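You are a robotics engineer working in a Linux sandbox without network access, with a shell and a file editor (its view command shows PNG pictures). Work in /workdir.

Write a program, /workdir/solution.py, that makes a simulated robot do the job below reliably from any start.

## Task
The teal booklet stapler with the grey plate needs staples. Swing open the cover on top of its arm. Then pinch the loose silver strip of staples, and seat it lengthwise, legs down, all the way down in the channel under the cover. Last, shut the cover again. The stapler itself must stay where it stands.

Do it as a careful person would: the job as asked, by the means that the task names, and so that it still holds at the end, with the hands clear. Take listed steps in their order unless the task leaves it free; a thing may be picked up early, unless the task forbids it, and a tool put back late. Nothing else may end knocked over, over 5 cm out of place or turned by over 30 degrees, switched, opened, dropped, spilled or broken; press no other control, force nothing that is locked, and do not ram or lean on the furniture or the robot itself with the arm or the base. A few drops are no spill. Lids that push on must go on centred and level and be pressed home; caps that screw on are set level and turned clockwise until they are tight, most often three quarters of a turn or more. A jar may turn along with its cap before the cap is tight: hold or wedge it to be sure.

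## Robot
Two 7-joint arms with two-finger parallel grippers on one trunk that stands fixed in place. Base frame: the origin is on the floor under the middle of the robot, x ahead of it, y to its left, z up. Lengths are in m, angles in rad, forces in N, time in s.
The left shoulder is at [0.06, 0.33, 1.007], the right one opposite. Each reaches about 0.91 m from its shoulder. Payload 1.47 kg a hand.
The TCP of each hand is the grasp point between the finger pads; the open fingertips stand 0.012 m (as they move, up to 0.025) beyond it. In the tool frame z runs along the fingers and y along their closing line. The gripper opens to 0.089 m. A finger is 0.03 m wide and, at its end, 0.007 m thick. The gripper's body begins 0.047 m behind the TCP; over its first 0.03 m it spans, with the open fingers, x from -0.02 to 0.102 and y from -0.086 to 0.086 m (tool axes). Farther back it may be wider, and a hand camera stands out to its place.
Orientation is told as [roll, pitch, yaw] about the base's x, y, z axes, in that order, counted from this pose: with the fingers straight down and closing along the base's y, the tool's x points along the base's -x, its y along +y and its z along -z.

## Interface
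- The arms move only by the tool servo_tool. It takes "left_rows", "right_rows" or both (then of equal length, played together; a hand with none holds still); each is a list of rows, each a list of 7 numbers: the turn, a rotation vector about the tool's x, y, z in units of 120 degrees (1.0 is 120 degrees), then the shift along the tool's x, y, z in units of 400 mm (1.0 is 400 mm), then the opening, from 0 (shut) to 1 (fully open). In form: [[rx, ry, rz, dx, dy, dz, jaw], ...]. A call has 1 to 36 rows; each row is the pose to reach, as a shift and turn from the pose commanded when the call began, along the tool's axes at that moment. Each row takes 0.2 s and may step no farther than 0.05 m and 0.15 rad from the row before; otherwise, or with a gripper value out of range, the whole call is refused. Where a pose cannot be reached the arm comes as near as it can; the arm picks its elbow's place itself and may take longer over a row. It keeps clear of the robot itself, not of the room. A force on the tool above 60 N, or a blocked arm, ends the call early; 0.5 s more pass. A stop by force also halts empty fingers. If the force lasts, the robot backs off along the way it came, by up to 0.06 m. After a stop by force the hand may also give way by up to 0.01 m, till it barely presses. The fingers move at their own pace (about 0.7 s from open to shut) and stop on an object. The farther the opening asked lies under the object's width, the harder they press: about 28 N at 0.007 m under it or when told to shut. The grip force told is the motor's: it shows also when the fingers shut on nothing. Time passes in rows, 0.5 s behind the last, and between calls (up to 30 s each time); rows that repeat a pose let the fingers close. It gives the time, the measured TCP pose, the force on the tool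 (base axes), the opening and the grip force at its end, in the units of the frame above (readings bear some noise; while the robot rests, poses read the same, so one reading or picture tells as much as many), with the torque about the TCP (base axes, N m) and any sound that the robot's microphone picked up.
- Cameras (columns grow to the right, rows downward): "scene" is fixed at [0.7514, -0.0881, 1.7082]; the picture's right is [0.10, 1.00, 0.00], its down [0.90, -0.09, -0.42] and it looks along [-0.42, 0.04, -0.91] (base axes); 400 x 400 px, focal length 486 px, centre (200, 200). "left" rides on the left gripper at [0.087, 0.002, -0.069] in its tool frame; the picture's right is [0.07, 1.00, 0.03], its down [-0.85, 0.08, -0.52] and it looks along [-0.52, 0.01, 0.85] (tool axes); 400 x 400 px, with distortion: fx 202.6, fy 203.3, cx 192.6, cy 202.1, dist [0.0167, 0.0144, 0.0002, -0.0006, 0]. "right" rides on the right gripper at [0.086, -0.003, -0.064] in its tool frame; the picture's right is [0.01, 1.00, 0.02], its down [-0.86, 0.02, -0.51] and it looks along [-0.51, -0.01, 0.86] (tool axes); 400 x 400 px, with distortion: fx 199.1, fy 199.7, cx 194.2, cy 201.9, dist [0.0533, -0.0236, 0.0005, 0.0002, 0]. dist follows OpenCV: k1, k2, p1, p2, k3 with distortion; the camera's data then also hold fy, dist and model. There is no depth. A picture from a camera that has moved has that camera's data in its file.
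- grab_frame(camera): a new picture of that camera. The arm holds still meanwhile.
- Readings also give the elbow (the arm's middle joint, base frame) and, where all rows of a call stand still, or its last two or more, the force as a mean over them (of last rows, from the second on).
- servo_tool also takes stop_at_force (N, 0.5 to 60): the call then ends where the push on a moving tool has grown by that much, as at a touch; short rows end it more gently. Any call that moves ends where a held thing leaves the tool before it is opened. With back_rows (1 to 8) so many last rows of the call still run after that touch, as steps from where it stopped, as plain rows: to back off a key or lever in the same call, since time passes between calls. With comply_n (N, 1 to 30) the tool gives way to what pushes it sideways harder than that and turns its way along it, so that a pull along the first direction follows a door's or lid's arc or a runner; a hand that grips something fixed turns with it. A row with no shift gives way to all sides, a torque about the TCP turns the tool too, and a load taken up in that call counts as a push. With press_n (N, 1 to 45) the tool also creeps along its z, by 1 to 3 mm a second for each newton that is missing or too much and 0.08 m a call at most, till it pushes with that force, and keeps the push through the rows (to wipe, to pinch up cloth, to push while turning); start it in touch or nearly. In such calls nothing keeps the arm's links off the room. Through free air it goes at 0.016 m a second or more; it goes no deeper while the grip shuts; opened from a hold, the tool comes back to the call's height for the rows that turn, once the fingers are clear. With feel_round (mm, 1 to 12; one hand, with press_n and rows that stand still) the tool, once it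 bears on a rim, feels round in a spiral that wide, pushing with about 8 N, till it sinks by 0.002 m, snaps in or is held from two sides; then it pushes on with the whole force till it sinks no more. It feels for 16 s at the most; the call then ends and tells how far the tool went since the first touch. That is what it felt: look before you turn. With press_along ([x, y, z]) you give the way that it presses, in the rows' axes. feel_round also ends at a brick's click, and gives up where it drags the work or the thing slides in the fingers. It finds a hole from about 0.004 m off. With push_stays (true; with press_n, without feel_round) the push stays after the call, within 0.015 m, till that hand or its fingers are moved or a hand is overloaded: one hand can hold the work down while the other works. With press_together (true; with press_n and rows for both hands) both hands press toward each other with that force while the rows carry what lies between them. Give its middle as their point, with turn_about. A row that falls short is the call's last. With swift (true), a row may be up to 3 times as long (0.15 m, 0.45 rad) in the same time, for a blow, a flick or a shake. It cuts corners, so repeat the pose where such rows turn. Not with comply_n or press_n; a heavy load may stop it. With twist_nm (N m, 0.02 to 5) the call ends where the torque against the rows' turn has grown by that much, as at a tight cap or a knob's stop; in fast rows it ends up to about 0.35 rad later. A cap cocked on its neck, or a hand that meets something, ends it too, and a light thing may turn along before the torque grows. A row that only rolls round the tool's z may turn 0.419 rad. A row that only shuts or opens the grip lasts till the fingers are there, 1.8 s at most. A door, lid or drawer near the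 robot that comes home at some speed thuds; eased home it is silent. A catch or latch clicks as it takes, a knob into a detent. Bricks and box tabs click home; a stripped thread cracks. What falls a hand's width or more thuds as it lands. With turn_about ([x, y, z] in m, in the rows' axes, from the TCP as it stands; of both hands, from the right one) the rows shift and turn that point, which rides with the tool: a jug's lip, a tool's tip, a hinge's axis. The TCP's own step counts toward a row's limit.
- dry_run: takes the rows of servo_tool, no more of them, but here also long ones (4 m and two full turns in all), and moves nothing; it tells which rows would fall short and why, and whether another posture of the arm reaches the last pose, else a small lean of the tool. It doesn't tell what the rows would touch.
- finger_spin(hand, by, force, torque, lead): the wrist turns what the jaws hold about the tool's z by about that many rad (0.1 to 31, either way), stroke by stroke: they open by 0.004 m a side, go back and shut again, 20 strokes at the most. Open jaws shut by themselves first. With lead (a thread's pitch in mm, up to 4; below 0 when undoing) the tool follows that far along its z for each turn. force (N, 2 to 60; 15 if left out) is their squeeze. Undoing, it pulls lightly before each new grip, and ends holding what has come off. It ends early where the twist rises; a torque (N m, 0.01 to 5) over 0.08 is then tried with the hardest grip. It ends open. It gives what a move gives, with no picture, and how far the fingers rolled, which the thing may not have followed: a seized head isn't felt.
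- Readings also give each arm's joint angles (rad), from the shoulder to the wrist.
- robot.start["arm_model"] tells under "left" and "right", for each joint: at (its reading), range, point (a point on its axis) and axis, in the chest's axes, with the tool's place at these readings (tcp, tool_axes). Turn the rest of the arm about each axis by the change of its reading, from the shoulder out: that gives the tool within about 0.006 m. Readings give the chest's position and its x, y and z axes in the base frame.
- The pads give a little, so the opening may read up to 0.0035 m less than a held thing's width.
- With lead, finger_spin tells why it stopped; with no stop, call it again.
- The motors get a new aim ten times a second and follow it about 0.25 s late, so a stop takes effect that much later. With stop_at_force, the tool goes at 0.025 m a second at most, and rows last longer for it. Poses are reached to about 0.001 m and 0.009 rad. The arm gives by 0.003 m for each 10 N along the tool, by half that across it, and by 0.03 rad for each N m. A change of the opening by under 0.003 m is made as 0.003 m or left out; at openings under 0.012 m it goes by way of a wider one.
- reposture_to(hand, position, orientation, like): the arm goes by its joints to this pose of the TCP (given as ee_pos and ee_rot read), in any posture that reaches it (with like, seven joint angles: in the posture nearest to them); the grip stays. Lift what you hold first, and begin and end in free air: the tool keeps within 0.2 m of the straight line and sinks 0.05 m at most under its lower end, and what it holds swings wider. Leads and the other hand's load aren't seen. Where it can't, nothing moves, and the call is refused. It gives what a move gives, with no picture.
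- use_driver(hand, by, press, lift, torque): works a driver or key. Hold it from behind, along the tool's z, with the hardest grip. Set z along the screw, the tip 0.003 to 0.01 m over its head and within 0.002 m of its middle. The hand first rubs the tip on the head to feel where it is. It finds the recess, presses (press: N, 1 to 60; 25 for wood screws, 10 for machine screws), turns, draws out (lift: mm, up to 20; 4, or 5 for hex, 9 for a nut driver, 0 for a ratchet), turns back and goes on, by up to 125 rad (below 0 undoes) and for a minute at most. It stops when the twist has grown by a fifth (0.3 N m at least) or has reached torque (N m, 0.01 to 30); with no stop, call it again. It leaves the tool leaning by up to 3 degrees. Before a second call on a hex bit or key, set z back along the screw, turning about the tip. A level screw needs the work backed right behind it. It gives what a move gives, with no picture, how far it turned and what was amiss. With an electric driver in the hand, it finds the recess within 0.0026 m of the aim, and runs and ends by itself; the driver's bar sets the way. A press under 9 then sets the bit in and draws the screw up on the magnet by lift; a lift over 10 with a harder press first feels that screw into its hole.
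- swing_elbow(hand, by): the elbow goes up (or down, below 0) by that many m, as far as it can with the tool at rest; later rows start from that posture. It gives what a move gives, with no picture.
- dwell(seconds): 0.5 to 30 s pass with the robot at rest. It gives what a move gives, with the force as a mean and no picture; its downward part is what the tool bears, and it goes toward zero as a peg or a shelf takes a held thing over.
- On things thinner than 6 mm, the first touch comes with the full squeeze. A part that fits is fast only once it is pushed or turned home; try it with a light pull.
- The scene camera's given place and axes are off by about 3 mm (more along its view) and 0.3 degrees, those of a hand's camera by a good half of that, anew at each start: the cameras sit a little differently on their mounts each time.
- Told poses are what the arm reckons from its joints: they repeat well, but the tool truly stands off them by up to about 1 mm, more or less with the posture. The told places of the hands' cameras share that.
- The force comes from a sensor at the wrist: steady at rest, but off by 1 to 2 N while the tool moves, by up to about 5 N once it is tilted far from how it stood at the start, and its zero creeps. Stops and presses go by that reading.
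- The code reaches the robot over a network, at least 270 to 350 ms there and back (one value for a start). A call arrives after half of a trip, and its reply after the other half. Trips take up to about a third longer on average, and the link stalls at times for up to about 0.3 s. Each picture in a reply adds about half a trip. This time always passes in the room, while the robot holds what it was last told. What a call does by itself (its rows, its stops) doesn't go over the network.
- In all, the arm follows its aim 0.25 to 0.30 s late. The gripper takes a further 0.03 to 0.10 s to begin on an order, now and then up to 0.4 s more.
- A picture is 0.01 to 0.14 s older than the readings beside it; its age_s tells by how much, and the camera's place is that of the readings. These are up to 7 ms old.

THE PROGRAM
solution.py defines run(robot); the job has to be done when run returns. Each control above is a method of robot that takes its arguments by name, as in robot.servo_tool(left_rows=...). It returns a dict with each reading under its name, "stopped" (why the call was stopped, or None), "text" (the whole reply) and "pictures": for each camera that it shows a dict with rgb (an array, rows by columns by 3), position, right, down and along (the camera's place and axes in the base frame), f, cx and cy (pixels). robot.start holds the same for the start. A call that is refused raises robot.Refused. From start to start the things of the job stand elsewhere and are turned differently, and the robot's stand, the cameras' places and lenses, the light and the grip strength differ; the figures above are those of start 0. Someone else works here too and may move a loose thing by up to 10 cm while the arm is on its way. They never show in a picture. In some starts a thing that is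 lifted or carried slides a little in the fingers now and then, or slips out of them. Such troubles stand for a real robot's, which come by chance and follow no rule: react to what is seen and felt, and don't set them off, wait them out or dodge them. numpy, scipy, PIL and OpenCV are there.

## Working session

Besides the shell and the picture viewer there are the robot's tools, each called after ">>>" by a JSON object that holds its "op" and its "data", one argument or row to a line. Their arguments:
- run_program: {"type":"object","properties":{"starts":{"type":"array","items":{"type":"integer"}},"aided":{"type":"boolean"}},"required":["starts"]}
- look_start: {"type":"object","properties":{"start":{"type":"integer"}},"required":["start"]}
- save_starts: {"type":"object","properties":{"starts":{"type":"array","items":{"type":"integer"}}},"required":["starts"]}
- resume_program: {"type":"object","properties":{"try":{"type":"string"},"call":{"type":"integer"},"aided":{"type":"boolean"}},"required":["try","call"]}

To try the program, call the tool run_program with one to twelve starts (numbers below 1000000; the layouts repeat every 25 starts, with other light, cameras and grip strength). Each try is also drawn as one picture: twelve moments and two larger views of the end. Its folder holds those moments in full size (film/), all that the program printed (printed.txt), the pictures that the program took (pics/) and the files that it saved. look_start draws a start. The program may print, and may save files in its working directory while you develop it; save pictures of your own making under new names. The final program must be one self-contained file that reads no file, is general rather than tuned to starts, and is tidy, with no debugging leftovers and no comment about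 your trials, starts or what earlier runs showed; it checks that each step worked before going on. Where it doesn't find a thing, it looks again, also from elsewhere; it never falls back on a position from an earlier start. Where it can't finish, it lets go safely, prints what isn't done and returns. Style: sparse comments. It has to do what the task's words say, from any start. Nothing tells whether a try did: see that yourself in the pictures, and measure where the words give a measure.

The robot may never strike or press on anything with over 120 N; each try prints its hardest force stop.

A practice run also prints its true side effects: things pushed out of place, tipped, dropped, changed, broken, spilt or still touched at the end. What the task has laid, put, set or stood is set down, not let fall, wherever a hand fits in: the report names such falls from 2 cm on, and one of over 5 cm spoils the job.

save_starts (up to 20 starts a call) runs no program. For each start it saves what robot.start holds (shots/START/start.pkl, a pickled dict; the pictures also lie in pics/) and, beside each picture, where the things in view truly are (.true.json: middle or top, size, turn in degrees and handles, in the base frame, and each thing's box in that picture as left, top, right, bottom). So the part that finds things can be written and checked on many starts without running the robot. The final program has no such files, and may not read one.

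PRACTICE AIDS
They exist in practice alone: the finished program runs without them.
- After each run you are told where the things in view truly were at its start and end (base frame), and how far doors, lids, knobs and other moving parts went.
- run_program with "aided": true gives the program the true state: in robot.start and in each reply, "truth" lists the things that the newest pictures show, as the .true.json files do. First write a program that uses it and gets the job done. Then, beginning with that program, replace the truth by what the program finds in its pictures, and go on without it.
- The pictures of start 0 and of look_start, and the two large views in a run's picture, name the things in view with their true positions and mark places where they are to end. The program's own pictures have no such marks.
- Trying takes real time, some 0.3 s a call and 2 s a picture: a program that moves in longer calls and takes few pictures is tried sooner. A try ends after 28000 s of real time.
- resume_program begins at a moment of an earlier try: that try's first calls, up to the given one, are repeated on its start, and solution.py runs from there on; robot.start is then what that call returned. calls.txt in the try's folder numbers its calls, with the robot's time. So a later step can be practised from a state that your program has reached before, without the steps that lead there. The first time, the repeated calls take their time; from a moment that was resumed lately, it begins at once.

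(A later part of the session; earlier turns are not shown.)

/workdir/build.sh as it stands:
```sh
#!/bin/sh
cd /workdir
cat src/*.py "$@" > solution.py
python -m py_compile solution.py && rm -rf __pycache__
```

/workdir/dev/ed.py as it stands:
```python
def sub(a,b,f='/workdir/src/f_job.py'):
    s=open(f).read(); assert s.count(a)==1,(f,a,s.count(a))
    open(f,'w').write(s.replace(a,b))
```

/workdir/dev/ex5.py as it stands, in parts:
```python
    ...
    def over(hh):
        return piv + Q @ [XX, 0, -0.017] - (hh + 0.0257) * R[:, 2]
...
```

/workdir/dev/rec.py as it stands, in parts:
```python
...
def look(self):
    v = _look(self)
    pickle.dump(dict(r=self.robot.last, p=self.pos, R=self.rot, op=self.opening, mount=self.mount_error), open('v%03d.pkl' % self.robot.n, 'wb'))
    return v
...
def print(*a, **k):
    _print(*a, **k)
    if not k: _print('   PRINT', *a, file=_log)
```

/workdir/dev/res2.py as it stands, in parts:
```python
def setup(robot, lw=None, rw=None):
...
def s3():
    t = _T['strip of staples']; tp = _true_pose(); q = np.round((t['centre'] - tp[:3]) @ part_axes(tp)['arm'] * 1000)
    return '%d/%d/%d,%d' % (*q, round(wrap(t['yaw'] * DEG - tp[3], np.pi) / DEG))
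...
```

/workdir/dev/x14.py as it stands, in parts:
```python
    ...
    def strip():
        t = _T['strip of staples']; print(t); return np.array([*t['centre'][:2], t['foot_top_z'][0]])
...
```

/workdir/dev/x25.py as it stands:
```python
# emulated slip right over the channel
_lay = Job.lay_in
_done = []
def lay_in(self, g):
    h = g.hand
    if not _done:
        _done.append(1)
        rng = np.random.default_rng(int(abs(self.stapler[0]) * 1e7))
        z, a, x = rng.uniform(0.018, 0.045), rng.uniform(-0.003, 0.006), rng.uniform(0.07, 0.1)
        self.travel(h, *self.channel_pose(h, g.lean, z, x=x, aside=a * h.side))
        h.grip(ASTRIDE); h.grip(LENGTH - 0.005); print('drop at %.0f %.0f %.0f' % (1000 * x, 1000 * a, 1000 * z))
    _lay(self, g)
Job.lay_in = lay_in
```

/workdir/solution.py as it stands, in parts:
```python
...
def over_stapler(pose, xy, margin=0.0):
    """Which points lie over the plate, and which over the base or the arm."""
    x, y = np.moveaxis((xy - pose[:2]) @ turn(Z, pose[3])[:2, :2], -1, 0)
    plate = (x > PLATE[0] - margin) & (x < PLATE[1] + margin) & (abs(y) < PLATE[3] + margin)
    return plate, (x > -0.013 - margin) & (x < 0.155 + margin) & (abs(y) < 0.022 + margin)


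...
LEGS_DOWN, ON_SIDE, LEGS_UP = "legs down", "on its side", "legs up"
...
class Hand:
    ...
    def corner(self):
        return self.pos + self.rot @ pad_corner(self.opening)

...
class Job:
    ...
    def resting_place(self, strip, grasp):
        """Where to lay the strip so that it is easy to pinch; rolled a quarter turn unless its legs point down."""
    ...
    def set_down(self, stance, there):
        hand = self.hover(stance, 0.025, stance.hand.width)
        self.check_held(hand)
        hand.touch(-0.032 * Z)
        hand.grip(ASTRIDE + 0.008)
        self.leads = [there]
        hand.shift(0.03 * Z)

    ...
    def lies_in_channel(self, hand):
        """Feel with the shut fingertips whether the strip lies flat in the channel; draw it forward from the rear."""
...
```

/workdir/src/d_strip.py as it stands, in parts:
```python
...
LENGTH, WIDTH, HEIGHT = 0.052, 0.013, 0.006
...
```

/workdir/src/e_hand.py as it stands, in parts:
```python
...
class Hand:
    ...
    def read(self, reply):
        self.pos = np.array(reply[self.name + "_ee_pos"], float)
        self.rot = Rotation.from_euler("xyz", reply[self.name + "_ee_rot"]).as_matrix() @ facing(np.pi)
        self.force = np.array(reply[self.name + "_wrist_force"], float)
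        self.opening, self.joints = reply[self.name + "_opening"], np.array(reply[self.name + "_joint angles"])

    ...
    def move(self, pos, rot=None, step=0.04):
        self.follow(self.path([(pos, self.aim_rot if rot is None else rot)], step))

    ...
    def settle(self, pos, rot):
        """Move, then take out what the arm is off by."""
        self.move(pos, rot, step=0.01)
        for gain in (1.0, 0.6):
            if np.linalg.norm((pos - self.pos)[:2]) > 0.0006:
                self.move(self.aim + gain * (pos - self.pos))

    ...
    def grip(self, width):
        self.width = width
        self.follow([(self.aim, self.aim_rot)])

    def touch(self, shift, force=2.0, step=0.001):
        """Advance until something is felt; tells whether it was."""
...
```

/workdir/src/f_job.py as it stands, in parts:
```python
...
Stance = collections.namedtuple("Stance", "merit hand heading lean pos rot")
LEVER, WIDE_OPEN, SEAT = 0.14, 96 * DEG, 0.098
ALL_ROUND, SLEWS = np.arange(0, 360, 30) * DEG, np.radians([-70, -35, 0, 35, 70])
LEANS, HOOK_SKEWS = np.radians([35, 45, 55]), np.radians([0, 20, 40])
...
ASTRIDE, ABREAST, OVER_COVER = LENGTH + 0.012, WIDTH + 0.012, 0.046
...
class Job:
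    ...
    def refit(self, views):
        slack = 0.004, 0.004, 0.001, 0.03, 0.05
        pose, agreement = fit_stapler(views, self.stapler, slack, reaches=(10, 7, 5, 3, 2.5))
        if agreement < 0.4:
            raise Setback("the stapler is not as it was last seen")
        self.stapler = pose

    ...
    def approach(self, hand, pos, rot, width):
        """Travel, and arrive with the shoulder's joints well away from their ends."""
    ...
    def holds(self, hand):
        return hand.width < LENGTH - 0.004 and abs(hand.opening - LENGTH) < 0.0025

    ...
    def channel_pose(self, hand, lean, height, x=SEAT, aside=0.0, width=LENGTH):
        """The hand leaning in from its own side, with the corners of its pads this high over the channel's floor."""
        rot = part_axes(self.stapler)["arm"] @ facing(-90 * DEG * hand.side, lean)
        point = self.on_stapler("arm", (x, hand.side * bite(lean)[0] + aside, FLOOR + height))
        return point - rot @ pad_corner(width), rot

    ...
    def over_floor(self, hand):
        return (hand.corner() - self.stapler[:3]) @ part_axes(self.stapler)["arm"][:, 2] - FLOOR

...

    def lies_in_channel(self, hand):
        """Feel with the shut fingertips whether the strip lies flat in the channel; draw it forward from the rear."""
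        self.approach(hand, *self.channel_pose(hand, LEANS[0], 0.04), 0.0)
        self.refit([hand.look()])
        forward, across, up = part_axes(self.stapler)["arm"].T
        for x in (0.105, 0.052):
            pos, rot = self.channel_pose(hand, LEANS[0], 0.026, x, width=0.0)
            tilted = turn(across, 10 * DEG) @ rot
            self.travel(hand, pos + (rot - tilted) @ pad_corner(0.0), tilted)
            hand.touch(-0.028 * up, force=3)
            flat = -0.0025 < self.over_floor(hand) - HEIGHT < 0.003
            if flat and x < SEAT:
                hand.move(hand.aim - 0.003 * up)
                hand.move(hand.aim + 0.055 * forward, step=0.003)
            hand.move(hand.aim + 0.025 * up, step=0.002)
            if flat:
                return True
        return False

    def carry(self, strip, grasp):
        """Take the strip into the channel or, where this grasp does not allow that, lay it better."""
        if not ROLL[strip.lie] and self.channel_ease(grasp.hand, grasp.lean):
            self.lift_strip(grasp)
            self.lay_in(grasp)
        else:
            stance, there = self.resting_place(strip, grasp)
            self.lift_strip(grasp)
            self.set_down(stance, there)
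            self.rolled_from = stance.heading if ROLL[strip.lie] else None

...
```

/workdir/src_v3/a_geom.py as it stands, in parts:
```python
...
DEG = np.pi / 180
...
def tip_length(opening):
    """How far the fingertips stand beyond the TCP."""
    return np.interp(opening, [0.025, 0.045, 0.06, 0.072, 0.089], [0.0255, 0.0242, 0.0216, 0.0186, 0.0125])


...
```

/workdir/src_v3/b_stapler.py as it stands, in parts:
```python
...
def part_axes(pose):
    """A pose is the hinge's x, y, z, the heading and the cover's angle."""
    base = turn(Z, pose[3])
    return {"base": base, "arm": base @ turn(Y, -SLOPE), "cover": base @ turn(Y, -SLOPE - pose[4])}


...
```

```bash
cd /workdir; for s in 20 409 6 8; do echo == $s; grep -n -A22 "PRINT drop" runs/114_start$s/log.txt | sed -e 's/ q[-0-9,]*//' | cut -c1-200; ls runs/114_start$s/pics | tail -6; done; cat dev/show.py
```

```text
== 20
115:   PRINT drop at 84 4 28
116-96 t161.4 seat_strip/carry/lay_in/lay_in/travel dry_run cov97 strip@[ 31   0 -14] yaw171 tilt169
117-97 t163.3 seat_strip/carry/lay_in/lay_in/travel l3 p[ 586.9 -146.4  895.2] f[-0.3 -0.3 -0.4] op0.0471 cov97 strip@[ 31   0 -14] yaw171 tilt169
118-   arrived left slew -20 room 49 off [-0.2 -1.   0.1]
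119-98 t163.3 seat_strip/carry/lay_in/lay_in grab_frame cov97 strip@[ 31   0 -14] yaw171 tilt169
120-   fit [ 497.8 -128.   840.8  -14.7   97. ] d [-1.4  0.3 -0.4 -0.   0. ] ag 0.75 err [-0.2  0.  -0.2 -0.3  0.3]
121-   PRINT The strip slipped from the fingers.
122-99 t163.3 seat_strip/lies_in_channel/approach/travel dry_run cov97 strip@[ 31   0 -14] yaw171 tilt169
123-100 t166.2 seat_strip/lies_in_channel/approach/travel l4 p[ 582.4 -146.5  909.8] f[-0.4 -0.3  0. ] op0.0000 cov97 strip@[ 31   0 -14] yaw171 tilt169
124-   arrived left slew -15 room 50 off [-0.2 -0.4  0.8]
125-101 t166.2 seat_strip/lies_in_channel grab_frame cov97 strip@[ 31   0 -14] yaw171 tilt169
126-   fit [ 497.9 -127.6  840.4  -14.7   96.9] d [ 0.1  0.3 -0.4 -0.  -0.1] ag 0.79 err [-0.1  0.4 -0.6 -0.4  0.2]
127-102 t166.2 seat_strip/lies_in_channel/travel dry_run cov97 strip@[ 31   0 -14] yaw171 tilt169
128-103 t169.1 seat_strip/lies_in_channel/travel l5 p[ 596.8 -148.9  898.9] f[-0.1 -0.3 -0.2] op0.0000 cov97 strip@[ 31   0 -14] yaw171 tilt169
129-   arrived left slew -11 room 49 off [-0.  -0.9  0.1]
130-104 t175.6 seat_strip/lies_in_channel/touch l28 p[ 601.3 -149.8  874.4] f[0.  0.4 0.2] op0.0000 cov97 strip@[ 31   0 -14] yaw171 tilt169 ## stopped in row 28 (left hand): the force on the tool cha
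131-   over_floor 1.2
132-105 t179.1 seat_strip/lies_in_channel l13 p[ 596.9 -148.3  898.9] f[ 0.1 -0.1 -0.3] op0.0000 cov97 strip@[ 31   0 -14] yaw171 tilt169
133-106 t179.1 seat_strip/lies_in_channel/travel dry_run cov97 strip@[ 31   0 -14] yaw171 tilt169
134-107 t181.2 seat_strip/lies_in_channel/travel l4 p[ 546.5 -134.5  888.9] f[-0.1 -0.2  0. ] op0.0000 cov97 strip@[ 31   0 -14] yaw171 tilt169
135-   arrived left slew -15 room 25 off [-0.   0.3  0.2]
136-108 t186.9 seat_strip/lies_in_channel/touch l28 p[ 550.6 -136.3  868.8] f[-0.4  0.1  0.5] op0.0000 cov97 strip@[ 31  -1 -12] yaw171 tilt175 ## stopped in row 24 (left hand): the force on the tool 
137-   over_floor 5.7
104_left.json
104_left.png
121_left.json
121_left.png
125_left.json
125_left.png
== 409
120:   PRINT drop at 95 -2 40
121-101 t160.7 seat_strip/carry/lay_in/lay_in/travel swing_elbow cov96 strip@[ 30   0 -14] yaw173 tilt169
122-102 t160.7 seat_strip/carry/lay_in/lay_in/travel dry_run cov96 strip@[ 30   0 -14] yaw173 tilt169
123-103 t162.4 seat_strip/carry/lay_in/lay_in/travel l3 p[589.   38.9 908.4] f[-0.1  0.   0.3] op0.0473 cov96 strip@[ 30   0 -14] yaw173 tilt169
124-   arrived left slew -19 room 44 off [ 0.8 -0.9  0.9]
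125-104 t162.4 seat_strip/carry/lay_in/lay_in grab_frame cov96 strip@[ 30   0 -14] yaw173 tilt169
126-   fit [499.8  45.2 852.7  -6.3  96.1] d [ 0.7 -0.4 -0.3 -0.   0. ] ag 0.71 err [ 0.8  0.2  0.7 -0.1  0.6]
127-   PRINT The strip slipped from the fingers.
128-105 t162.4 seat_strip/lies_in_channel/approach/travel dry_run cov96 strip@[ 30   0 -14] yaw173 tilt169
129-106 t164.7 seat_strip/lies_in_channel/approach/travel l3 p[587.3  39.  921.1] f[-0.3  0.2 -0.1] op0.0000 cov96 strip@[ 30   0 -14] yaw173 tilt169
130-   arrived left slew -19 room 50 off [ 1.  -0.6  0.2]
131-107 t164.7 seat_strip/lies_in_channel grab_frame cov96 strip@[ 30   0 -14] yaw173 tilt169
132-   fit [499.7  45.3 852.4  -6.3  96.1] d [-0.1  0.1 -0.3 -0.   0. ] ag 0.78 err [ 0.7  0.3  0.4 -0.2  0.6]
133-108 t164.7 seat_strip/lies_in_channel/travel dry_run cov96 strip@[ 30   0 -14] yaw173 tilt169
134-109 t167.4 seat_strip/lies_in_channel/travel l5 p[601.4  39.3 910.9] f[-0.1  0.1  0.7] op0.0000 cov96 strip@[ 30   0 -14] yaw173 tilt169
135-   arrived left slew -14 room 48 off [ 0.9 -0.2  0.1]
136-110 t173.9 seat_strip/lies_in_channel/touch l28 p[606.5  38.  885.8] f[-0.8 -0.4  1.1] op0.0000 cov96 strip@[ 30   0 -14] yaw173 tilt169 ## stopped in row 28 (left hand): the force on the tool cha
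137-   over_floor 0.3
138-111 t177.3 seat_strip/lies_in_channel l13 p[601.5  39.4 910.8] f[-0.7 -0.1  0.4] op0.0000 cov96 strip@[ 30   0 -14] yaw173 tilt169
139-112 t177.3 seat_strip/lies_in_channel/travel dry_run cov96 strip@[ 30   0 -14] yaw173 tilt169
140-113 t179.4 seat_strip/lies_in_channel/travel l4 p[549.7  45.  901.1] f[-0.3  0.1  0.5] op0.0000 cov96 strip@[ 30   0 -14] yaw173 tilt169
141-   arrived left slew -19 room 21 off [ 0.9 -0.3  0.4]
142-114 t185.2 seat_strip/lies_in_channel/touch l28 p[554.2  44.4 880.2] f[-0.5 -0.1  0.5] op0.0000 cov96 strip@[ 30   0 -12] yaw173 tilt173 ## stopped in row 25 (left hand): the force on the tool cha
106_left.json
106_left.png
126_left.json
126_left.png
129_left.json
129_left.png
== 6
132:   PRINT drop at 95 0 39
133-112 t184.6 seat_strip/carry/lay_in/lay_in/travel dry_run cov95 strip@[ 29   2 -14] yaw-18 tilt169
134-113 t186.5 seat_strip/carry/lay_in/lay_in/travel r3 p[ 559.6 -186.4  894.2] f[ 0.  -1.   0.7] op0.0472 cov95 strip@[ 29   2 -14] yaw-18 tilt169
135-   arrived right slew 41 room 47 off [-0.7  0.4 -0.8]
136-114 t186.5 seat_strip/carry/lay_in/lay_in grab_frame cov95 strip@[ 29   2 -14] yaw-18 tilt169
137-   fit [ 477.  -152.8  840.8  -18.3   94.6] d [-0.3  0.5 -0.3  0.1  0.1] ag 0.77 err [-0.   1.2  1.8 -0.1 -0. ]
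138-   PRINT The strip slipped from the fingers.
139-115 t186.5 seat_strip/lies_in_channel/approach/travel dry_run cov95 strip@[ 29   2 -14] yaw-18 tilt169
140-116 t189.3 seat_strip/lies_in_channel/approach/travel r4 p[ 557.1 -184.3  908.1] f[ 0.2 -1.2  0.5] op0.0000 cov95 strip@[ 29   2 -14] yaw-18 tilt169
141-   arrived right slew 34 room 46 off [-0.8 -0.6 -0.9]
142-117 t189.3 seat_strip/lies_in_channel/approach/travel dry_run cov95 strip@[ 29   2 -14] yaw-18 tilt169
143-118 t192.6 seat_strip/lies_in_channel/approach/travel r10 p[ 556.7 -184.3 1132.8] f[-0.1 -0.8  0.4] op0.0000 cov95 strip@[ 29   2 -14] yaw-18 tilt169
144-   arrived right slew 36 room 183 off [-1.2 -0.6 -0.5]
145-119 t197.2 seat_strip/lies_in_channel/approach reposture_to cov95 strip@[ 29   2 -14] yaw-18 tilt169
146-120 t197.2 seat_strip/lies_in_channel/approach/travel dry_run cov95 strip@[ 29   2 -14] yaw-18 tilt169
147-121 t200.5 seat_strip/lies_in_channel/approach/travel r10 p[ 557.5 -184.6  909.8] f[-0.8 -1.4  0.2] op0.0000 cov95 strip@[ 29   2 -14] yaw-18 tilt169
148-   arrived right slew 36 room 47 off [-0.4 -0.9  0.8]
149-122 t200.5 seat_strip/lies_in_channel grab_frame cov95 strip@[ 29   2 -14] yaw-18 tilt169
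150-   fit [ 476.3 -152.5  840.5  -18.4   94.4] d [-0.7  0.4 -0.3 -0.1 -0.2] ag 0.69 err [-0.7  1.5  1.5 -0.2 -0.2]
151-123 t200.5 seat_strip/lies_in_channel/travel dry_run cov95 strip@[ 29   2 -14] yaw-18 tilt169
152-124 t203.6 seat_strip/lies_in_channel/travel r5 p[ 570.6 -190.7  899.4] f[-0.2 -0.8  0.1] op0.0000 cov95 strip@[ 29   2 -14] yaw-18 tilt169
153-   arrived right slew 23 room 50 off [ 0.3 -1.3  0.5]
154-125 t210.3 seat_strip/lies_in_channel/touch r28 p[ 576.2 -191.9  873. ] f[-0.4 -0.7  0.6] op0.0000 cov95 strip@[ 29   2 -14] yaw-18 tilt169 ## stopped in row 28 (right hand): the force on the tool
114_right.json
114_right.png
138_right.json
138_right.png
147_right.json
147_right.png
== 8
142:   PRINT drop at 83 -0 19
143-118 t214.4 seat_strip/carry/lay_in/lay_in/travel swing_elbow cov95 strip@[ 76   1 -15] yaw15 tilt11
144-119 t214.4 seat_strip/carry/lay_in/lay_in/travel dry_run cov95 strip@[ 76   1 -15] yaw15 tilt11
145-120 t216.3 seat_strip/carry/lay_in/lay_in/travel l3 p[587.8 -86.7 903. ] f[0.4 0.6 0. ] op0.0471 cov95 strip@[ 76   1 -15] yaw15 tilt11
146-   arrived left slew -16 room 47 off [ 0.6  0.3 -0.3]
147-121 t216.3 seat_strip/carry/lay_in/lay_in grab_frame cov95 strip@[ 76   1 -15] yaw15 tilt11
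148-   fit [ 501.3 -113.1  848.8   15.    96.5] d [-0.8  1.1 -0.1 -0.2  0. ] ag 0.78 err [-0.7 -0.1  0.8  0.2  1.1]
149-   PRINT The strip slipped from the fingers.
150-122 t216.3 seat_strip/lies_in_channel/approach/travel dry_run cov95 strip@[ 76   1 -15] yaw15 tilt11
151-123 t219.0 seat_strip/lies_in_channel/approach/travel l3 p[585.  -87.  916.8] f[ 0.3  0.1 -0.3] op0.0000 cov95 strip@[ 76   1 -15] yaw15 tilt11
152-   arrived left slew -16 room 50 off [ 1.1 -0.2 -0.2]
153-124 t219.0 seat_strip/lies_in_channel grab_frame cov95 strip@[ 76   1 -15] yaw15 tilt11
154-   fit [ 501.4 -113.4  848.4   15.    96.5] d [ 0.1 -0.4 -0.4 -0.   0. ] ag 0.87 err [-0.6 -0.4  0.4  0.2  1.1]
155-125 t219.0 seat_strip/lies_in_channel/travel dry_run cov95 strip@[ 76   1 -15] yaw15 tilt11
156-126 t221.9 seat_strip/lies_in_channel/travel l5 p[597.7 -82.3 906.6] f[ 0.4  0.5 -0.2] op0.0000 cov95 strip@[ 76   1 -15] yaw15 tilt11
157-   arrived left slew -16 room 48 off [ 0.3 -0.2 -0.2]
158-127 t228.0 seat_strip/lies_in_channel/touch l28 p[602.4 -80.7 885.3] f[0.  0.6 0.6] op0.0000 cov95 strip@[ 76   1 -14] yaw15 tilt9 ## stopped in row 26 (left hand): the force on the tool changed b
159-   over_floor 3.9
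160-128 t231.5 seat_strip/lies_in_channel l13 p[597.2 -82.3 909.6] f[0.2 0.4 0. ] op0.0000 cov95 strip@[ 76   1 -15] yaw15 tilt11
161-129 t231.5 shut_cover/park/travel dry_run cov95 strip@[ 76   1 -15] yaw15 tilt11
162-130 t235.0 shut_cover/park/travel l10 p[ 584.6  -55.9 1169.5] f[0.3 0.6 0.2] op0.0000 cov95 strip@[ 76   1 -15] yaw15 tilt11
163-131 t235.0 shut_cover/park/travel dry_run cov95 strip@[ 76   1 -15] yaw15 tilt11
164-132 t238.3 shut_cover/park/travel l10 p[ 460.4  208.6 1169. ] f[-0.2  0.5  0. ] op0.0000 cov95 strip@[ 76   1 -15] yaw15 tilt11
129_left.json
129_left.png
148_left.json
148_left.png
151_left.json
151_left.png
from data import *
# usage: show.py cols crop scale files...
cols=int(sys.argv[1]); c=eval(sys.argv[2]); k=float(sys.argv[3]); ims=[]
for f in sys.argv[4:]:
    v=load(f); im=v.rgb[c[1]:c[3],c[0]:c[2]] if c else v.rgb
    im=cv2.resize(im,None,fx=k,fy=k,interpolation=cv2.INTER_CUBIC); cv2.putText(im,f.split('/')[-2].split('_')[1][5:]+':'+v.tag[1:],(3,12),0,0.45,(255,0,0),1); ims.append(im)
save(ims,cols)
```

```bash
cd /workdir/dev; python show.py 4 None 1.0 ../runs/114_start20/v098.pkl ../runs/114_start409/v104.pkl ../runs/114_start6/v114.pkl ../runs/114_start8/v121.pkl ../runs/114_start20/v101.pkl ../runs/114_start409/v107.pkl ../runs/114_start6/v122.pkl ../runs/114_start8/v124.pkl; cat data.py
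```

```text
import pickle,glob,os,sys,time,types
import numpy as np
np.set_printoptions(suppress=True,precision=4,linewidth=200)
for f in sorted(glob.glob('/workdir/src/[a-d]_*.py')): exec(compile(open(f).read(),f,'exec'))
def load(f,mount=None):
    d=pickle.load(open(f,'rb')); name,pic=list(d['r']['pictures'].items())[0]
    v=View(pic,types.SimpleNamespace(name=name,pos=d['p'],rot=d['R'],opening=d['op'],mount_error=(mount or {}).get(name,np.zeros(3))))
    v.T={t['name']:t for t in d['r'].get('truth',[])}; v.all=d['r'].get('truth',[]); v.tag=os.path.basename(f)[:-4]; v.file=f
    return v
def true_pose(T):
    c=T['stapler cover']; piv=np.array(c['pivot']); a=np.radians(c['now'])
    pts=[np.array(T[k][f]).reshape(-1)[:2]-piv[:2] for k,f in (('stapler arm','handles'),('booklet stapler','centre'),('stapler magazine','top'),('stapler arm','centre')) if k in T]
    if a<0.6: pts.append(np.array(c['handles'][0][:2])-piv[:2])
    if not pts: return None
    d=sum(p*np.linalg.norm(p) for p in pts)
    return np.array([*piv,np.arctan2(d[1],d[0]),a])
def save(ims,cols,f='/workdir/dev/m.png'):
    ims=[np.dstack([i]*3) if i.ndim==2 else i for i in ims]
    h=max(i.shape[0] for i in ims);w=max(i.shape[1] for i in ims)
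    o=np.zeros((h*((len(ims)+cols-1)//cols),w*cols,3),np.uint8)
    for k,i in enumerate(ims): o[k//cols*h:k//cols*h+i.shape[0],k%cols*w:k%cols*w+i.shape[1]]=np.clip(i,0,255)
    cv2.imwrite(f,o[...,::-1])
```

View /workdir/dev/m.png

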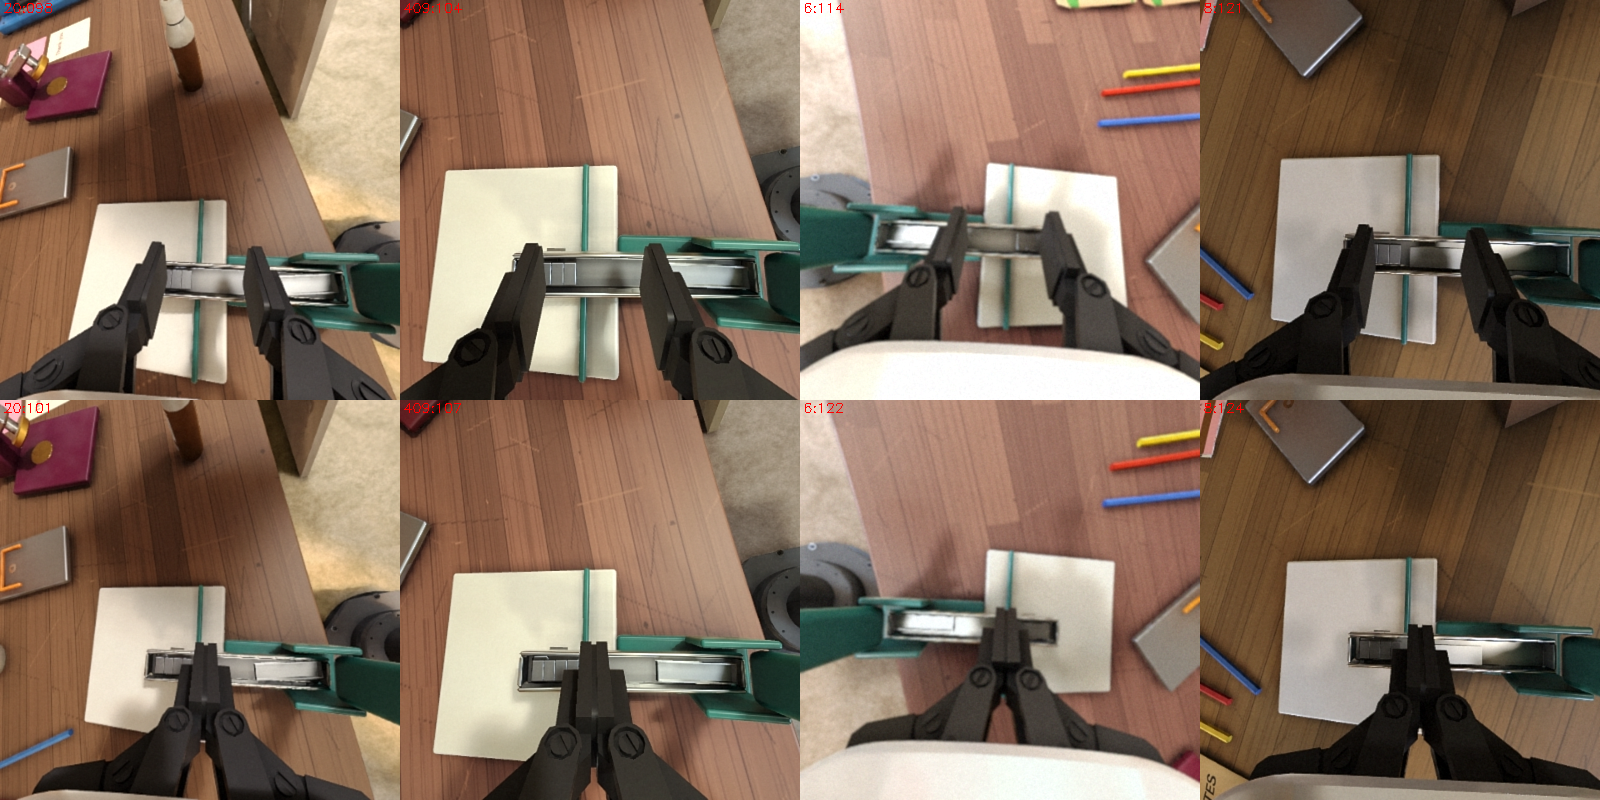

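```bash
cd /workdir; for s in 20 6; do echo == $s; grep -A8 "over_floor [3-9]" runs/114_start$s/log.txt | sed -e 's/ q[-0-9,]*//' | cut -c1-170; done; echo; sed -n '160,215p' runs/114_start8/log.txt | sed -e 's/ q[-0-9,]*//' | grep -v "dry_run\|arrived" | cut -c1-150; cat dev/res2.py; echo; grep -B12 -A22 "PRINT The strip slipped" runs/112_start409/log.txt | sed -e 's/ q[-0-9,]*//' | grep -v "dry_run\|arrived" | cut -c1-150 | head -40
```

```text
== 20
   over_floor 5.7
109 t188.1 seat_strip/lies_in_channel l1 p[ 551.  -136.3  868.7] f[-1.2  0.8  3.9] op0.0000 cov97 strip@[ 31  -1 -12] yaw171 tilt175
110 t192.8 seat_strip/lies_in_channel l19 p[ 602.8 -150.5  875.6] f[-0.4 -0.1 -0.4] op0.0000 cov97 strip@[ 29  -1 -15] yaw165 tilt169
111 t196.3 seat_strip/lies_in_channel l13 p[ 598.1 -149.4  901.3] f[-0.4 -0.6 -0.6] op0.0000 cov97 strip@[ 29  -1 -15] yaw165 tilt169
112 t196.3 shut_cover/park/travel dry_run cov97 strip@[ 29  -1 -15] yaw165 tilt169
113 t199.6 shut_cover/park/travel l10 p[ 562.4 -117.4 1169.3] f[ 0.1 -0.8 -0.7] op0.0000 cov97 strip@[ 29  -1 -15] yaw165 tilt169
114 t199.6 shut_cover/park/travel dry_run cov97 strip@[ 29  -1 -15] yaw165 tilt169
115 t203.0 shut_cover/park/travel l10 p[ 460.7  151.5 1169.2] f[ 0.8  0.1 -0.4] op0.0000 cov97 strip@[ 29  -1 -15] yaw165 tilt169
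116 t203.0 shut_cover/park/travel dry_run cov97 strip@[ 29  -1 -15] yaw165 tilt169
== 6
   over_floor 4.0
130 t222.9 seat_strip/lies_in_channel r1 p[ 526.1 -175.4  867.1] f[-2.  -0.7  8.1] op0.0000 cov95 strip@[ 29   2 -14] yaw-18 tilt169
131 t227.6 seat_strip/lies_in_channel r19 p[ 577.4 -193.6  875. ] f[-0.4 -1.   0.5] op0.0000 cov95 strip@[ 29   1 -14] yaw-18 tilt169
132 t231.1 seat_strip/lies_in_channel r13 p[ 573.  -192.2  899.2] f[-0.5 -1.1  0.1] op0.0000 cov95 strip@[ 29   1 -14] yaw-18 tilt169
133 t231.1 shut_cover/stroke_down/travel dry_run cov95 strip@[ 29   1 -14] yaw-18 tilt169
134 t234.6 shut_cover/stroke_down/travel r10 p[ 543.8 -185.9 1110.6] f[-0.3 -1.6  0.9] op0.0000 cov95 strip@[ 29   1 -14] yaw-18 tilt169
135 t234.6 shut_cover/stroke_down/travel dry_run cov95 strip@[ 29   1 -14] yaw-18 tilt169
136 t237.9 shut_cover/stroke_down/travel r10 p[ 404.3 -159.7 1109.6] f[ 0.3 -1.2  0.7] op0.0000 cov95 strip@[ 29   1 -14] yaw-18 tilt169
137 t240.2 shut_cover/stroke_down/travel swing_elbow cov95 strip@[ 29   1 -14] yaw-18 tilt169

128 t231.5 seat_strip/lies_in_channel l13 p[597.2 -82.3 909.6] f[0.2 0.4 0. ] op0.0000 cov95 strip@[ 76   1 -15] yaw15 tilt11
130 t235.0 shut_cover/park/travel l10 p[ 584.6  -55.9 1169.5] f[0.3 0.6 0.2] op0.0000 cov95 strip@[ 76   1 -15] yaw15 tilt11
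132 t238.3 shut_cover/park/travel l10 p[ 460.4  208.6 1169. ] f[-0.2  0.5  0. ] op0.0000 cov95 strip@[ 76   1 -15] yaw15 tilt11
134 t241.4 shut_cover/park/travel l9 p[ 360.3  420.3 1169.6] f[0.2 0.3 0.3] op0.0000 cov95 strip@[ 76   1 -15] yaw15 tilt11
136 t245.9 shut_cover/stroke_down/travel r10 p[ 431.2 -163.6 1170.3] f[ 0.6 -0.3  0.6] op0.0000 cov95 strip@[ 76   1 -15] yaw15 tilt11
137 t247.8 shut_cover/stroke_down/travel swing_elbow cov95 strip@[ 76   1 -15] yaw15 tilt11
139 t249.4 shut_cover/stroke_down/travel r2 p[ 430.5 -163.6 1118.8] f[ 0.3 -0.1  0.6] op0.0000 cov95 strip@[ 76   1 -15] yaw15 tilt11
140 t251.3 shut_cover/stroke_down r5 p[ 415.3 -136.6  984.1] f[ 0.6 -0.1  0.7] op0.0000 cov95 strip@[ 76   1 -15] yaw15 tilt11
141 t259.1 shut_cover/stroke_down r34 p[609.8 -84.6 915. ] f[0.4 0.1 0.7] op0.0000 cov3 strip@[ 75   1 -15] yaw15 tilt11
142 t260.6 shut_cover/stroke_down r3 p[609.1 -84.9 944.8] f[ 0.6 -0.2  0.7] op0.0000 cov3 strip[ 80628  16667 -99997] yaw15 tilt11
144 t262.5 shut_cover/travel r3 p[629.6 -78.6 926.8] f[0.5 0.2 0.9] op0.0000 cov3 strip[ 80628  16667 -99997] yaw15 tilt11
145 t264.8 shut_cover/feel_cover/feel_cover/touch r18 p[629.8 -79.5 916.7] f[ 0.5 -0.2  1.3] op0.0000 cov3 strip[ 80628  16667 -99997] yaw15 tilt11 ##
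   proud 4.9
146 t266.9 shut_cover/push r6 p[629.6 -79.7 915.9] f[2.5 0.6 7.1] op0.0000 cov2 strip[ 80628  16667 -99997] yaw15 tilt11
147 t268.8 shut_cover/push r5 p[629.5 -79.8 915.5] f[ 2.8  0.8 11.3] op0.0000 cov2 strip[ 80628  16667 -99997] yaw15 tilt11
148 t270.8 shut_cover/push r5 p[630.  -79.5 914.4] f[ 1.9  0.2 14.5] op0.0000 cov2 arm0 strip[ 80628  16667 -99997] yaw15 tilt11
149 t272.7 shut_cover/push r5 p[630.4 -79.4 912.8] f[ 5.2  1.4 17.3] op0.0000 cov2 arm1 strip[ 80628  16667 -99997] yaw15 tilt11
150 t274.6 shut_cover/push r5 p[631.  -79.1 910.4] f[ 4.6  2.7 19.3] op0.0000 cov2 arm2 strip[ 80628  16667 -99997] yaw15 tilt11
151 t276.7 shut_cover/push r6 p[632.1 -79.  907. ] f[ 6.3  1.7 22.3] op0.0000 cov2 arm3 strip[ 80628  16667 -99997] yaw15 tilt11
152 t280.0 shut_cover/push r12 p[633.  -78.6 903. ] f[ 6.3  2.2 25.7] op0.0000 cov2 arm5 strip[ 80628  16667 -99997] yaw15 tilt11
153 t283.4 shut_cover/push r12 p[634.1 -78.4 897.5] f[ 8.5  3.3 27.2] op0.0000 cov-0 arm6 strip[ 80628  16667 -99997] yaw15 tilt11 ## heard: click
154 t289.9 shut_cover r28 p[629.7 -79.2 926.2] f[0.6 0.  0.6] op0.0000 cov-0 strip[ 80628  16667 -99997] yaw15 tilt11
155 t292.9 shut_cover/feel_cover/feel_cover/touch r18 p[629.8 -79.6 910.2] f[ 0.6 -0.2  1.6] op0.0000 cov-0 strip[ 80628  16667 -99997] yaw15 tilt11 #
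   proud -1.6
156 t295.1 shut_cover r6 p[629.8 -78.9 966.4] f[ 0.6 -0.2  0.6] op0.0000 cov-0 strip[ 80628  16667 -99997] yaw15 tilt11
158 t299.2 withdraw/park/travel r10 p[ 575.7 -145.9 1170.3] f[ 0.4 -0.3  0.5] op0.0000 cov-0 strip[ 80628  16667 -99997] yaw15 tilt11
160 t302.5 withdraw/park/travel r10 p[ 395.7 -374.  1170.2] f[0.8 0.  0.4] op0.0000 cov-0 strip[ 80628  16667 -99997] yaw15 tilt11
162 t305.2 withdraw/park/travel r3 p[ 359.3 -420.4 1170.4] f[ 0.4 -0.1  0.3] op0.0000 cov-0 strip[ 80628  16667 -99997] yaw15 tilt11
   PRINT The stapler is loaded and shut.


def setup(robot, lw=None, rw=None):
    global _log
    _log = open('log.txt', 'w')
    robot = Rec(robot); job = Job(robot)
    for h, w in zip(job.hands, (lw, rw)):
        h.width = w if w is not None else 0.008 if 0.012 < h.opening < 0.014 else 0.0 if h.opening < 0.002 else h.opening
    job.low, job.high = sorted(job.hands, key=lambda h: h.pos[2])
    job.low.look(); robot.grab_frame(camera='scene'); job.stapler = _true_pose(); job.stapler[2] -= 0.001
    job.table = type('T', (), dict(z=job.stapler[2] + FOOT, distance=staticmethod(lambda p: np.ones(len(p)))))
    return robot, job
def sx():
    if 'strip of staples' not in _T: return 29
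    t = _T['strip of staples']; tp = _true_pose()
    return 'IN' if t['centre'][2] < 0 else int(round(((t['centre'] - tp[:3]) @ part_axes(tp)['arm'])[0] * 1000))
def watch(robot, tag, n=5):
    out = [sx()]
    for k in range(n):
        robot.dry_run(left_rows=[[0, 0, 0, 0, 0, 0, 0.5]]); out.append(sx())
    print(tag, 'cov%.0f' % _T['stapler cover']['now'], 'tilt%d' % _T['strip of staples']['tilt'], *(out if len(set(out)) > 1 else out[:1]), end=' | ')
def away(job):
    for h in sorted(job.hands, key=lambda h: -h.pos[2]):
        h.relax(); h.move(h.aim + [0, 0, 0.08]); h.move(np.array([0.3, 0.6 * h.side, 1.25]), facing(h.side * 90 * DEG, 10 * DEG))
def s3():
    t = _T['strip of staples']; tp = _true_pose(); q = np.round((t['centre'] - tp[:3]) @ part_axes(tp)['arm'] * 1000)
    return '%d/%d/%d,%d' % (*q, round(wrap(t['yaw'] * DEG - tp[3], np.pi) / DEG))
def play(H, steps, **opt):
    rows = H.rows([s[:2] for s in steps])
    for r, s in zip(rows, steps): r[6] = s[2] / FULLY_OPEN
    reply = H.robot.servo_tool(**{H.name + '_rows': rows}, **opt); H.read(reply); H.aim, H.aim_rot, H.width = steps[-1]
    if reply['stopped']: print('STOP', reply['stopped']); H.aim, H.aim_rot = H.pos, H.rot

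91 t142.8 seat_strip/carry/lift_strip/lift_strip l1 p[662.  306.3 833.6] f[-0.5 -0.3  0.3] op0.0635
92 t144.6 seat_strip/carry/lift_strip/lift_strip/grip l1 p[663.1 305.8 833.4] f[-0.7  0.   0.5] op0.0520
93 t146.2 seat_strip/carry/lift_strip/lift_strip l3 p[663.  305.9 853.3] f[-0.5 -0.1  0. ] op0.0520
95 t149.4 seat_strip/carry/lay_in/travel l10 p[645.1 242.5 946.9] f[-0.3  0.  -0.1] op0.0520
97 t152.7 seat_strip/carry/lay_in/travel l10 p[615.6 136.5 947.3] f[-0.4 -0.2  0.1] op0.0520
99 t155.8 seat_strip/carry/lay_in/travel l10 p[588.7  40.4 927.2] f[ 0.  -0.1  0.1] op0.0520
100 t158.0 seat_strip/carry/lay_in/travel swing_elbow
102 t159.1 seat_strip/carry/lay_in/travel l1 p[588.8  41.3 922. ] f[-0.3  0.   0.5] op0.0467 ## stopped in row 1 (left hand): the held thing left the 
   PRINT The strip slipped from the fingers.
104 t161.6 seat_strip/lies_in_channel/travel l5 p[600.2  41.5 911.1] f[-0.3 -0.8 -0.3] op0.0000
105 t167.8 seat_strip/lies_in_channel/touch l28 p[605.   40.8 886.9] f[-0.2 -0.6  0.9] op0.0000 ## stopped in row 27 (left hand): the force on the too
   over_floor 1.3
106 t172.1 seat_strip/lies_in_channel l13 p[599.9  41.1 910.6] f[-0.3  0.3  0.4] op0.0000
108 t174.0 seat_strip/lies_in_channel/travel l4 p[547.8  47.1 900.6] f[-0.7 -0.5  0. ] op0.0000
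109 t179.7 seat_strip/lies_in_channel/touch l28 p[552.1  46.9 880.1] f[-0.6  0.1  0.4] op0.0000 ## stopped in row 24 (left hand): the force on the too
   over_floor 4.8
110 t183.2 seat_strip/lies_in_channel l13 p[547.6  47.3 904.2] f[-0.5 -0.3  0.1] op0.0000
112 t186.6 seat_strip/reach_strip/sight_strip/look_for_strip/hover/park/travel l10 p[ 533.9   74.2 1169.1] f[-0.4  0.   0. ] op0.0000
114 t189.7 seat_strip/reach_strip/sight_strip/look_for_strip/hover/park/travel l10 p[ 399.6  340.3 1170.5] f[-0.7  0.1 -0.1] op0.0000
116 t191.6 seat_strip/reach_strip/sight_strip/look_for_strip/hover/park/travel l4 p[ 359.2  419.2 1169.8] f[-0.3 -0.1  0.3] op0.0000
118 t195.3 seat_strip/reach_strip/sight_strip/look_for_strip/hover/approach/travel r10 p[ 472.5 -189.7 1169.9] f[-0.2 -0.2  0.2] op0.0885
```

```bash
cd /workdir; rm -rf src_v4; cp -r src src_v4; cd dev; cat > e70.py <<'EOF'
from ed import sub
s = open('/workdir/src/f_job.py').read()
a = s.index('    def lies_in_channel'); b = s.index('    def carry(')
new = '''    def fetch_from_channel(self, hand):
        """A strip that fell into the channel may have turned over. Rake it forward, pinch it and lift it out."""
        self.approach(hand, *self.channel_pose(hand, LEANS[0], 0.04), 0.0)
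        self.refit([hand.look()])
        forward, _, up = part_axes(self.stapler)["arm"].T
        hand.settle(*self.channel_pose(hand, LEANS[0], 0.02, REAR, width=0.0))
        hand.touch(-0.023 * up)
        on_top = self.over_floor(hand) > 0.003
        hand.move(hand.aim + (-0.002 if on_top else 0.001) * up)
        hand.move(hand.aim + (0.062 if on_top else 0.018) * forward, step=0.002)
        hand.move(hand.aim + 0.014 * up, step=0.001)
        hand.width = ASTRIDE + 0.018
        hand.settle(*self.channel_pose(hand, LEANS[0], 0.02, SEAT - 0.009, width=hand.width))
        if hand.touch(-0.023 * up) and self.over_floor(hand) < 0.004:
            sink = (tip_length(LENGTH) - tip_length(hand.width)) * hand.rot[:, 2]
            hand.move(hand.aim + 0.001 * up - sink)
            hand.grip(LENGTH - 0.005)
        hand.move(hand.aim + 0.03 * up, step=0.005)
        return self.holds(hand)

'''
s = s[:a] + new + s[b:]
open('/workdir/src/f_job.py', 'w').write(s)
sub('LEVER, WIDE_OPEN, SEAT = 0.14, 96 * DEG, 0.098', 'LEVER, WIDE_OPEN, SEAT, REAR = 0.14, 96 * DEG, 0.098, 0.043')
EOF
python e70.py
cat > x26.py <<'EOF'
def run(robot):
    robot, job = setup(robot)
    print('held', job.fetch_from_channel(job.low), s3())
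EOF
cd ..; ./build.sh dev/rec.py dev/res2.py dev/x26.py; grep -n "grab_frame" runs/114_start20/calls.txt | tail -2;  grep -n "grab_frame" runs/114_start6/calls.txt | tail -2
```

```text
98:98 163.6 s grab_frame
101:101 166.5 s grab_frame
114:114 186.9 s grab_frame
122:122 200.8 s grab_frame
```

>>> {"op": "resume_program", "data": {
  "try": "114_start20",
  "call": 100,
  "aided": true
}}

```text
start 20: the program ran to its end; ended at 201 s after 15 calls; force stops 0; side effects: staples a1 is still touched; picture: runs/115_start20/film.png
truly, at the start (base frame, m): stapler cover middle [0.573, -0.147, 0.857], turned to -0.0 degrees (shut 0.0, open 100.0); strip of staples middle [0.649, 0.115, 0.796], turned -146.0 degrees; stapler magazine top [0.582, -0.15, 0.84], turned 76.0 degrees; bottle of craft paint middle [0.564, -0.42, 0.842], turned 12.0 degrees; stapler arm middle [0.582, -0.15, 0.839], turned to -0.0 degrees (shut 0.0, open 11.0)
truly, at the end (base frame, m): stapler cover middle [0.473, -0.121, 0.914], turned to 97.7 degrees (shut 0.0, open 100.0); strip of staples middle [0.58, -0.15, 0.873], turned 169.0 degrees; stapler magazine top [0.583, -0.15, 0.84], turned 75.0 degrees; stapler arm middle [0.583, -0.15, 0.839], turned to -0.0 degrees (shut 0.0, open 11.0); booklet stapler middle [0.613, -0.158, 0.824], turned 75.0 degrees; bottle of craft paint middle [0.564, -0.42, 0.842], turned 12.0 degrees; pencil middle [0.874, -0.079, 0.796], turned 14.0 degrees; pencil middle [0.826, 0.029, 0.796], turned -15.0 degrees; pencil middle [0.874, -0.027, 0.796], turned -2.0 degrees; bottle of hardener middle [0.915, -0.21, 0.872], turned 160.0 degrees; tag punch middle [0.862, -0.337, 0.818], turned -92.0 degrees; treat pouch middle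 [0.827, 0.143, 0.797]
truly, parts that move: stapler cover turns from 0 (shut) to 100 (open) degrees: -0 at the start, -0 to 97.7 on the way, 97.7 at the end; stapler arm turns from 0 (shut) to 11 (open) degrees: -0 at the start, -0 to -0 on the way, -0 at the end; tag punch lever turns from 0 (shut) to 22 (open) degrees: -0 at the start, -0 to -0 on the way, -0 at the end; embosser lever turns from 0 (shut) to 20 (open) degrees: -0 at the start, -0 to -0 on the way, -0 at the end
held True 88/-1/15,4
```

```bash
cd /workdir; sed -e 's/ q[-0-9,]*//' runs/115_start20/log.txt | cut -c1-170; cd dev; cat > e71.py <<'EOF'
from ed import sub
sub('''                self.seated = over_stapler(self.stapler, hand.corner()[:2], 0.01)[1] and self.lies_in_channel(hand)
''', '''                if over_stapler(self.stapler, hand.corner()[:2], 0.02)[1] and self.fetch_from_channel(hand):
                    self.set_down(*self.resting_place(strip._replace(lie=LEGS_DOWN), grasp._replace(lean=LEANS[0])))
''')
EOF
python e71.py; cd ..; ./build.sh dev/rec.py dev/x25.py; grep -n "lies_in_channel\|fetch_from" solution.py
```

```text
1 t0.0  grab_frame cov97 strip@[ 31   0 -14] yaw171 tilt169
2 t0.0  grab_frame cov97 strip@[ 31   0 -14] yaw171 tilt169
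3 t0.0 fetch_from_channel/approach/travel dry_run cov97 strip@[ 31   0 -14] yaw171 tilt169
4 t169.3 fetch_from_channel/approach/travel l3 p[ 583.2 -145.8  907.8] f[ 0.1 -0.3 -0.2] op0.0000 cov97 strip@[ 31   0 -14] yaw171 tilt169
   arrived left slew -14 room 51 off [ 0.3 -0.2 -0.4]
5 t169.3 fetch_from_channel grab_frame cov97 strip@[ 31   0 -14] yaw171 tilt169
   fit [ 497.8 -128.8  840.2  -14.8   96.8] d [-0.2 -0.8  0.2 -0.4  0.1] ag 0.84 err [-0.2 -0.8 -0.8 -0.4  0.1]
6 t172.1 fetch_from_channel/settle l6 p[ 534.  -132.6  879.9] f[-0.2 -0.3 -0.3] op0.0000 cov97 strip@[ 31   0 -14] yaw171 tilt169
7 t176.7 fetch_from_channel/touch l24 p[ 537.1 -133.   865.7] f[-0.3 -0.2  0.6] op0.0000 cov98 strip@[ 31   0 -15] yaw171 tilt169 ## stopped in row 19 (left hand): the fo
   over_floor 5.1
8 t177.8 fetch_from_channel l1 p[ 537.2 -133.   865.6] f[-1.   0.4  3.2] op0.0000 cov98 strip@[ 31   0 -15] yaw171 tilt169
9 t185.2 fetch_from_channel l32 p[ 595.1 -149.8  877.4] f[-2.4  0.6  2.9] op0.0000 cov98 strip@[ 90  -1 -14] yaw169 tilt169
10 t188.9 fetch_from_channel l14 p[ 593.8 -148.7  889.4] f[ 0.1 -0.1 -0.6] op0.0000 cov98 strip@[ 91   0 -15] yaw169 tilt169
11 t190.3 fetch_from_channel/settle l2 p[ 577.8 -150.3  880.5] f[-0.1 -0.4 -0.4] op0.0815 cov98 strip@[ 91   0 -15] yaw169 tilt169
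12 t195.4 fetch_from_channel/touch l24 p[ 581.6 -151.1  863.5] f[-0.3  0.5  0.9] op0.0821 cov98 strip@[ 91   0 -15] yaw169 tilt169 ## stopped in row 21 (left hand): the f
   over_floor 2.5
13 t196.5 fetch_from_channel l1 p[ 580.3 -146.2  870.1] f[ 0.1 -0.3 -0.4] op0.0815 cov98 strip@[ 91   0 -15] yaw169 tilt169
14 t198.6 fetch_from_channel/grip l1 p[ 580.6 -146.3  870.9] f[-0.2  0.2 -0.1] op0.0521 cov98 strip@[ 88   0 -14] yaw169 tilt169
15 t201.0 fetch_from_channel l7 p[ 575.5 -145.2  899.9] f[ 0.  -0.2 -0.4] op0.0521 cov98 strip@[88 -1 15] yaw169 tilt169
   PRINT held True 88/-1/15,4
1327:    def fetch_from_channel(self, hand):
1378:                if over_stapler(self.stapler, hand.corner()[:2], 0.02)[1] and self.fetch_from_channel(hand):
```

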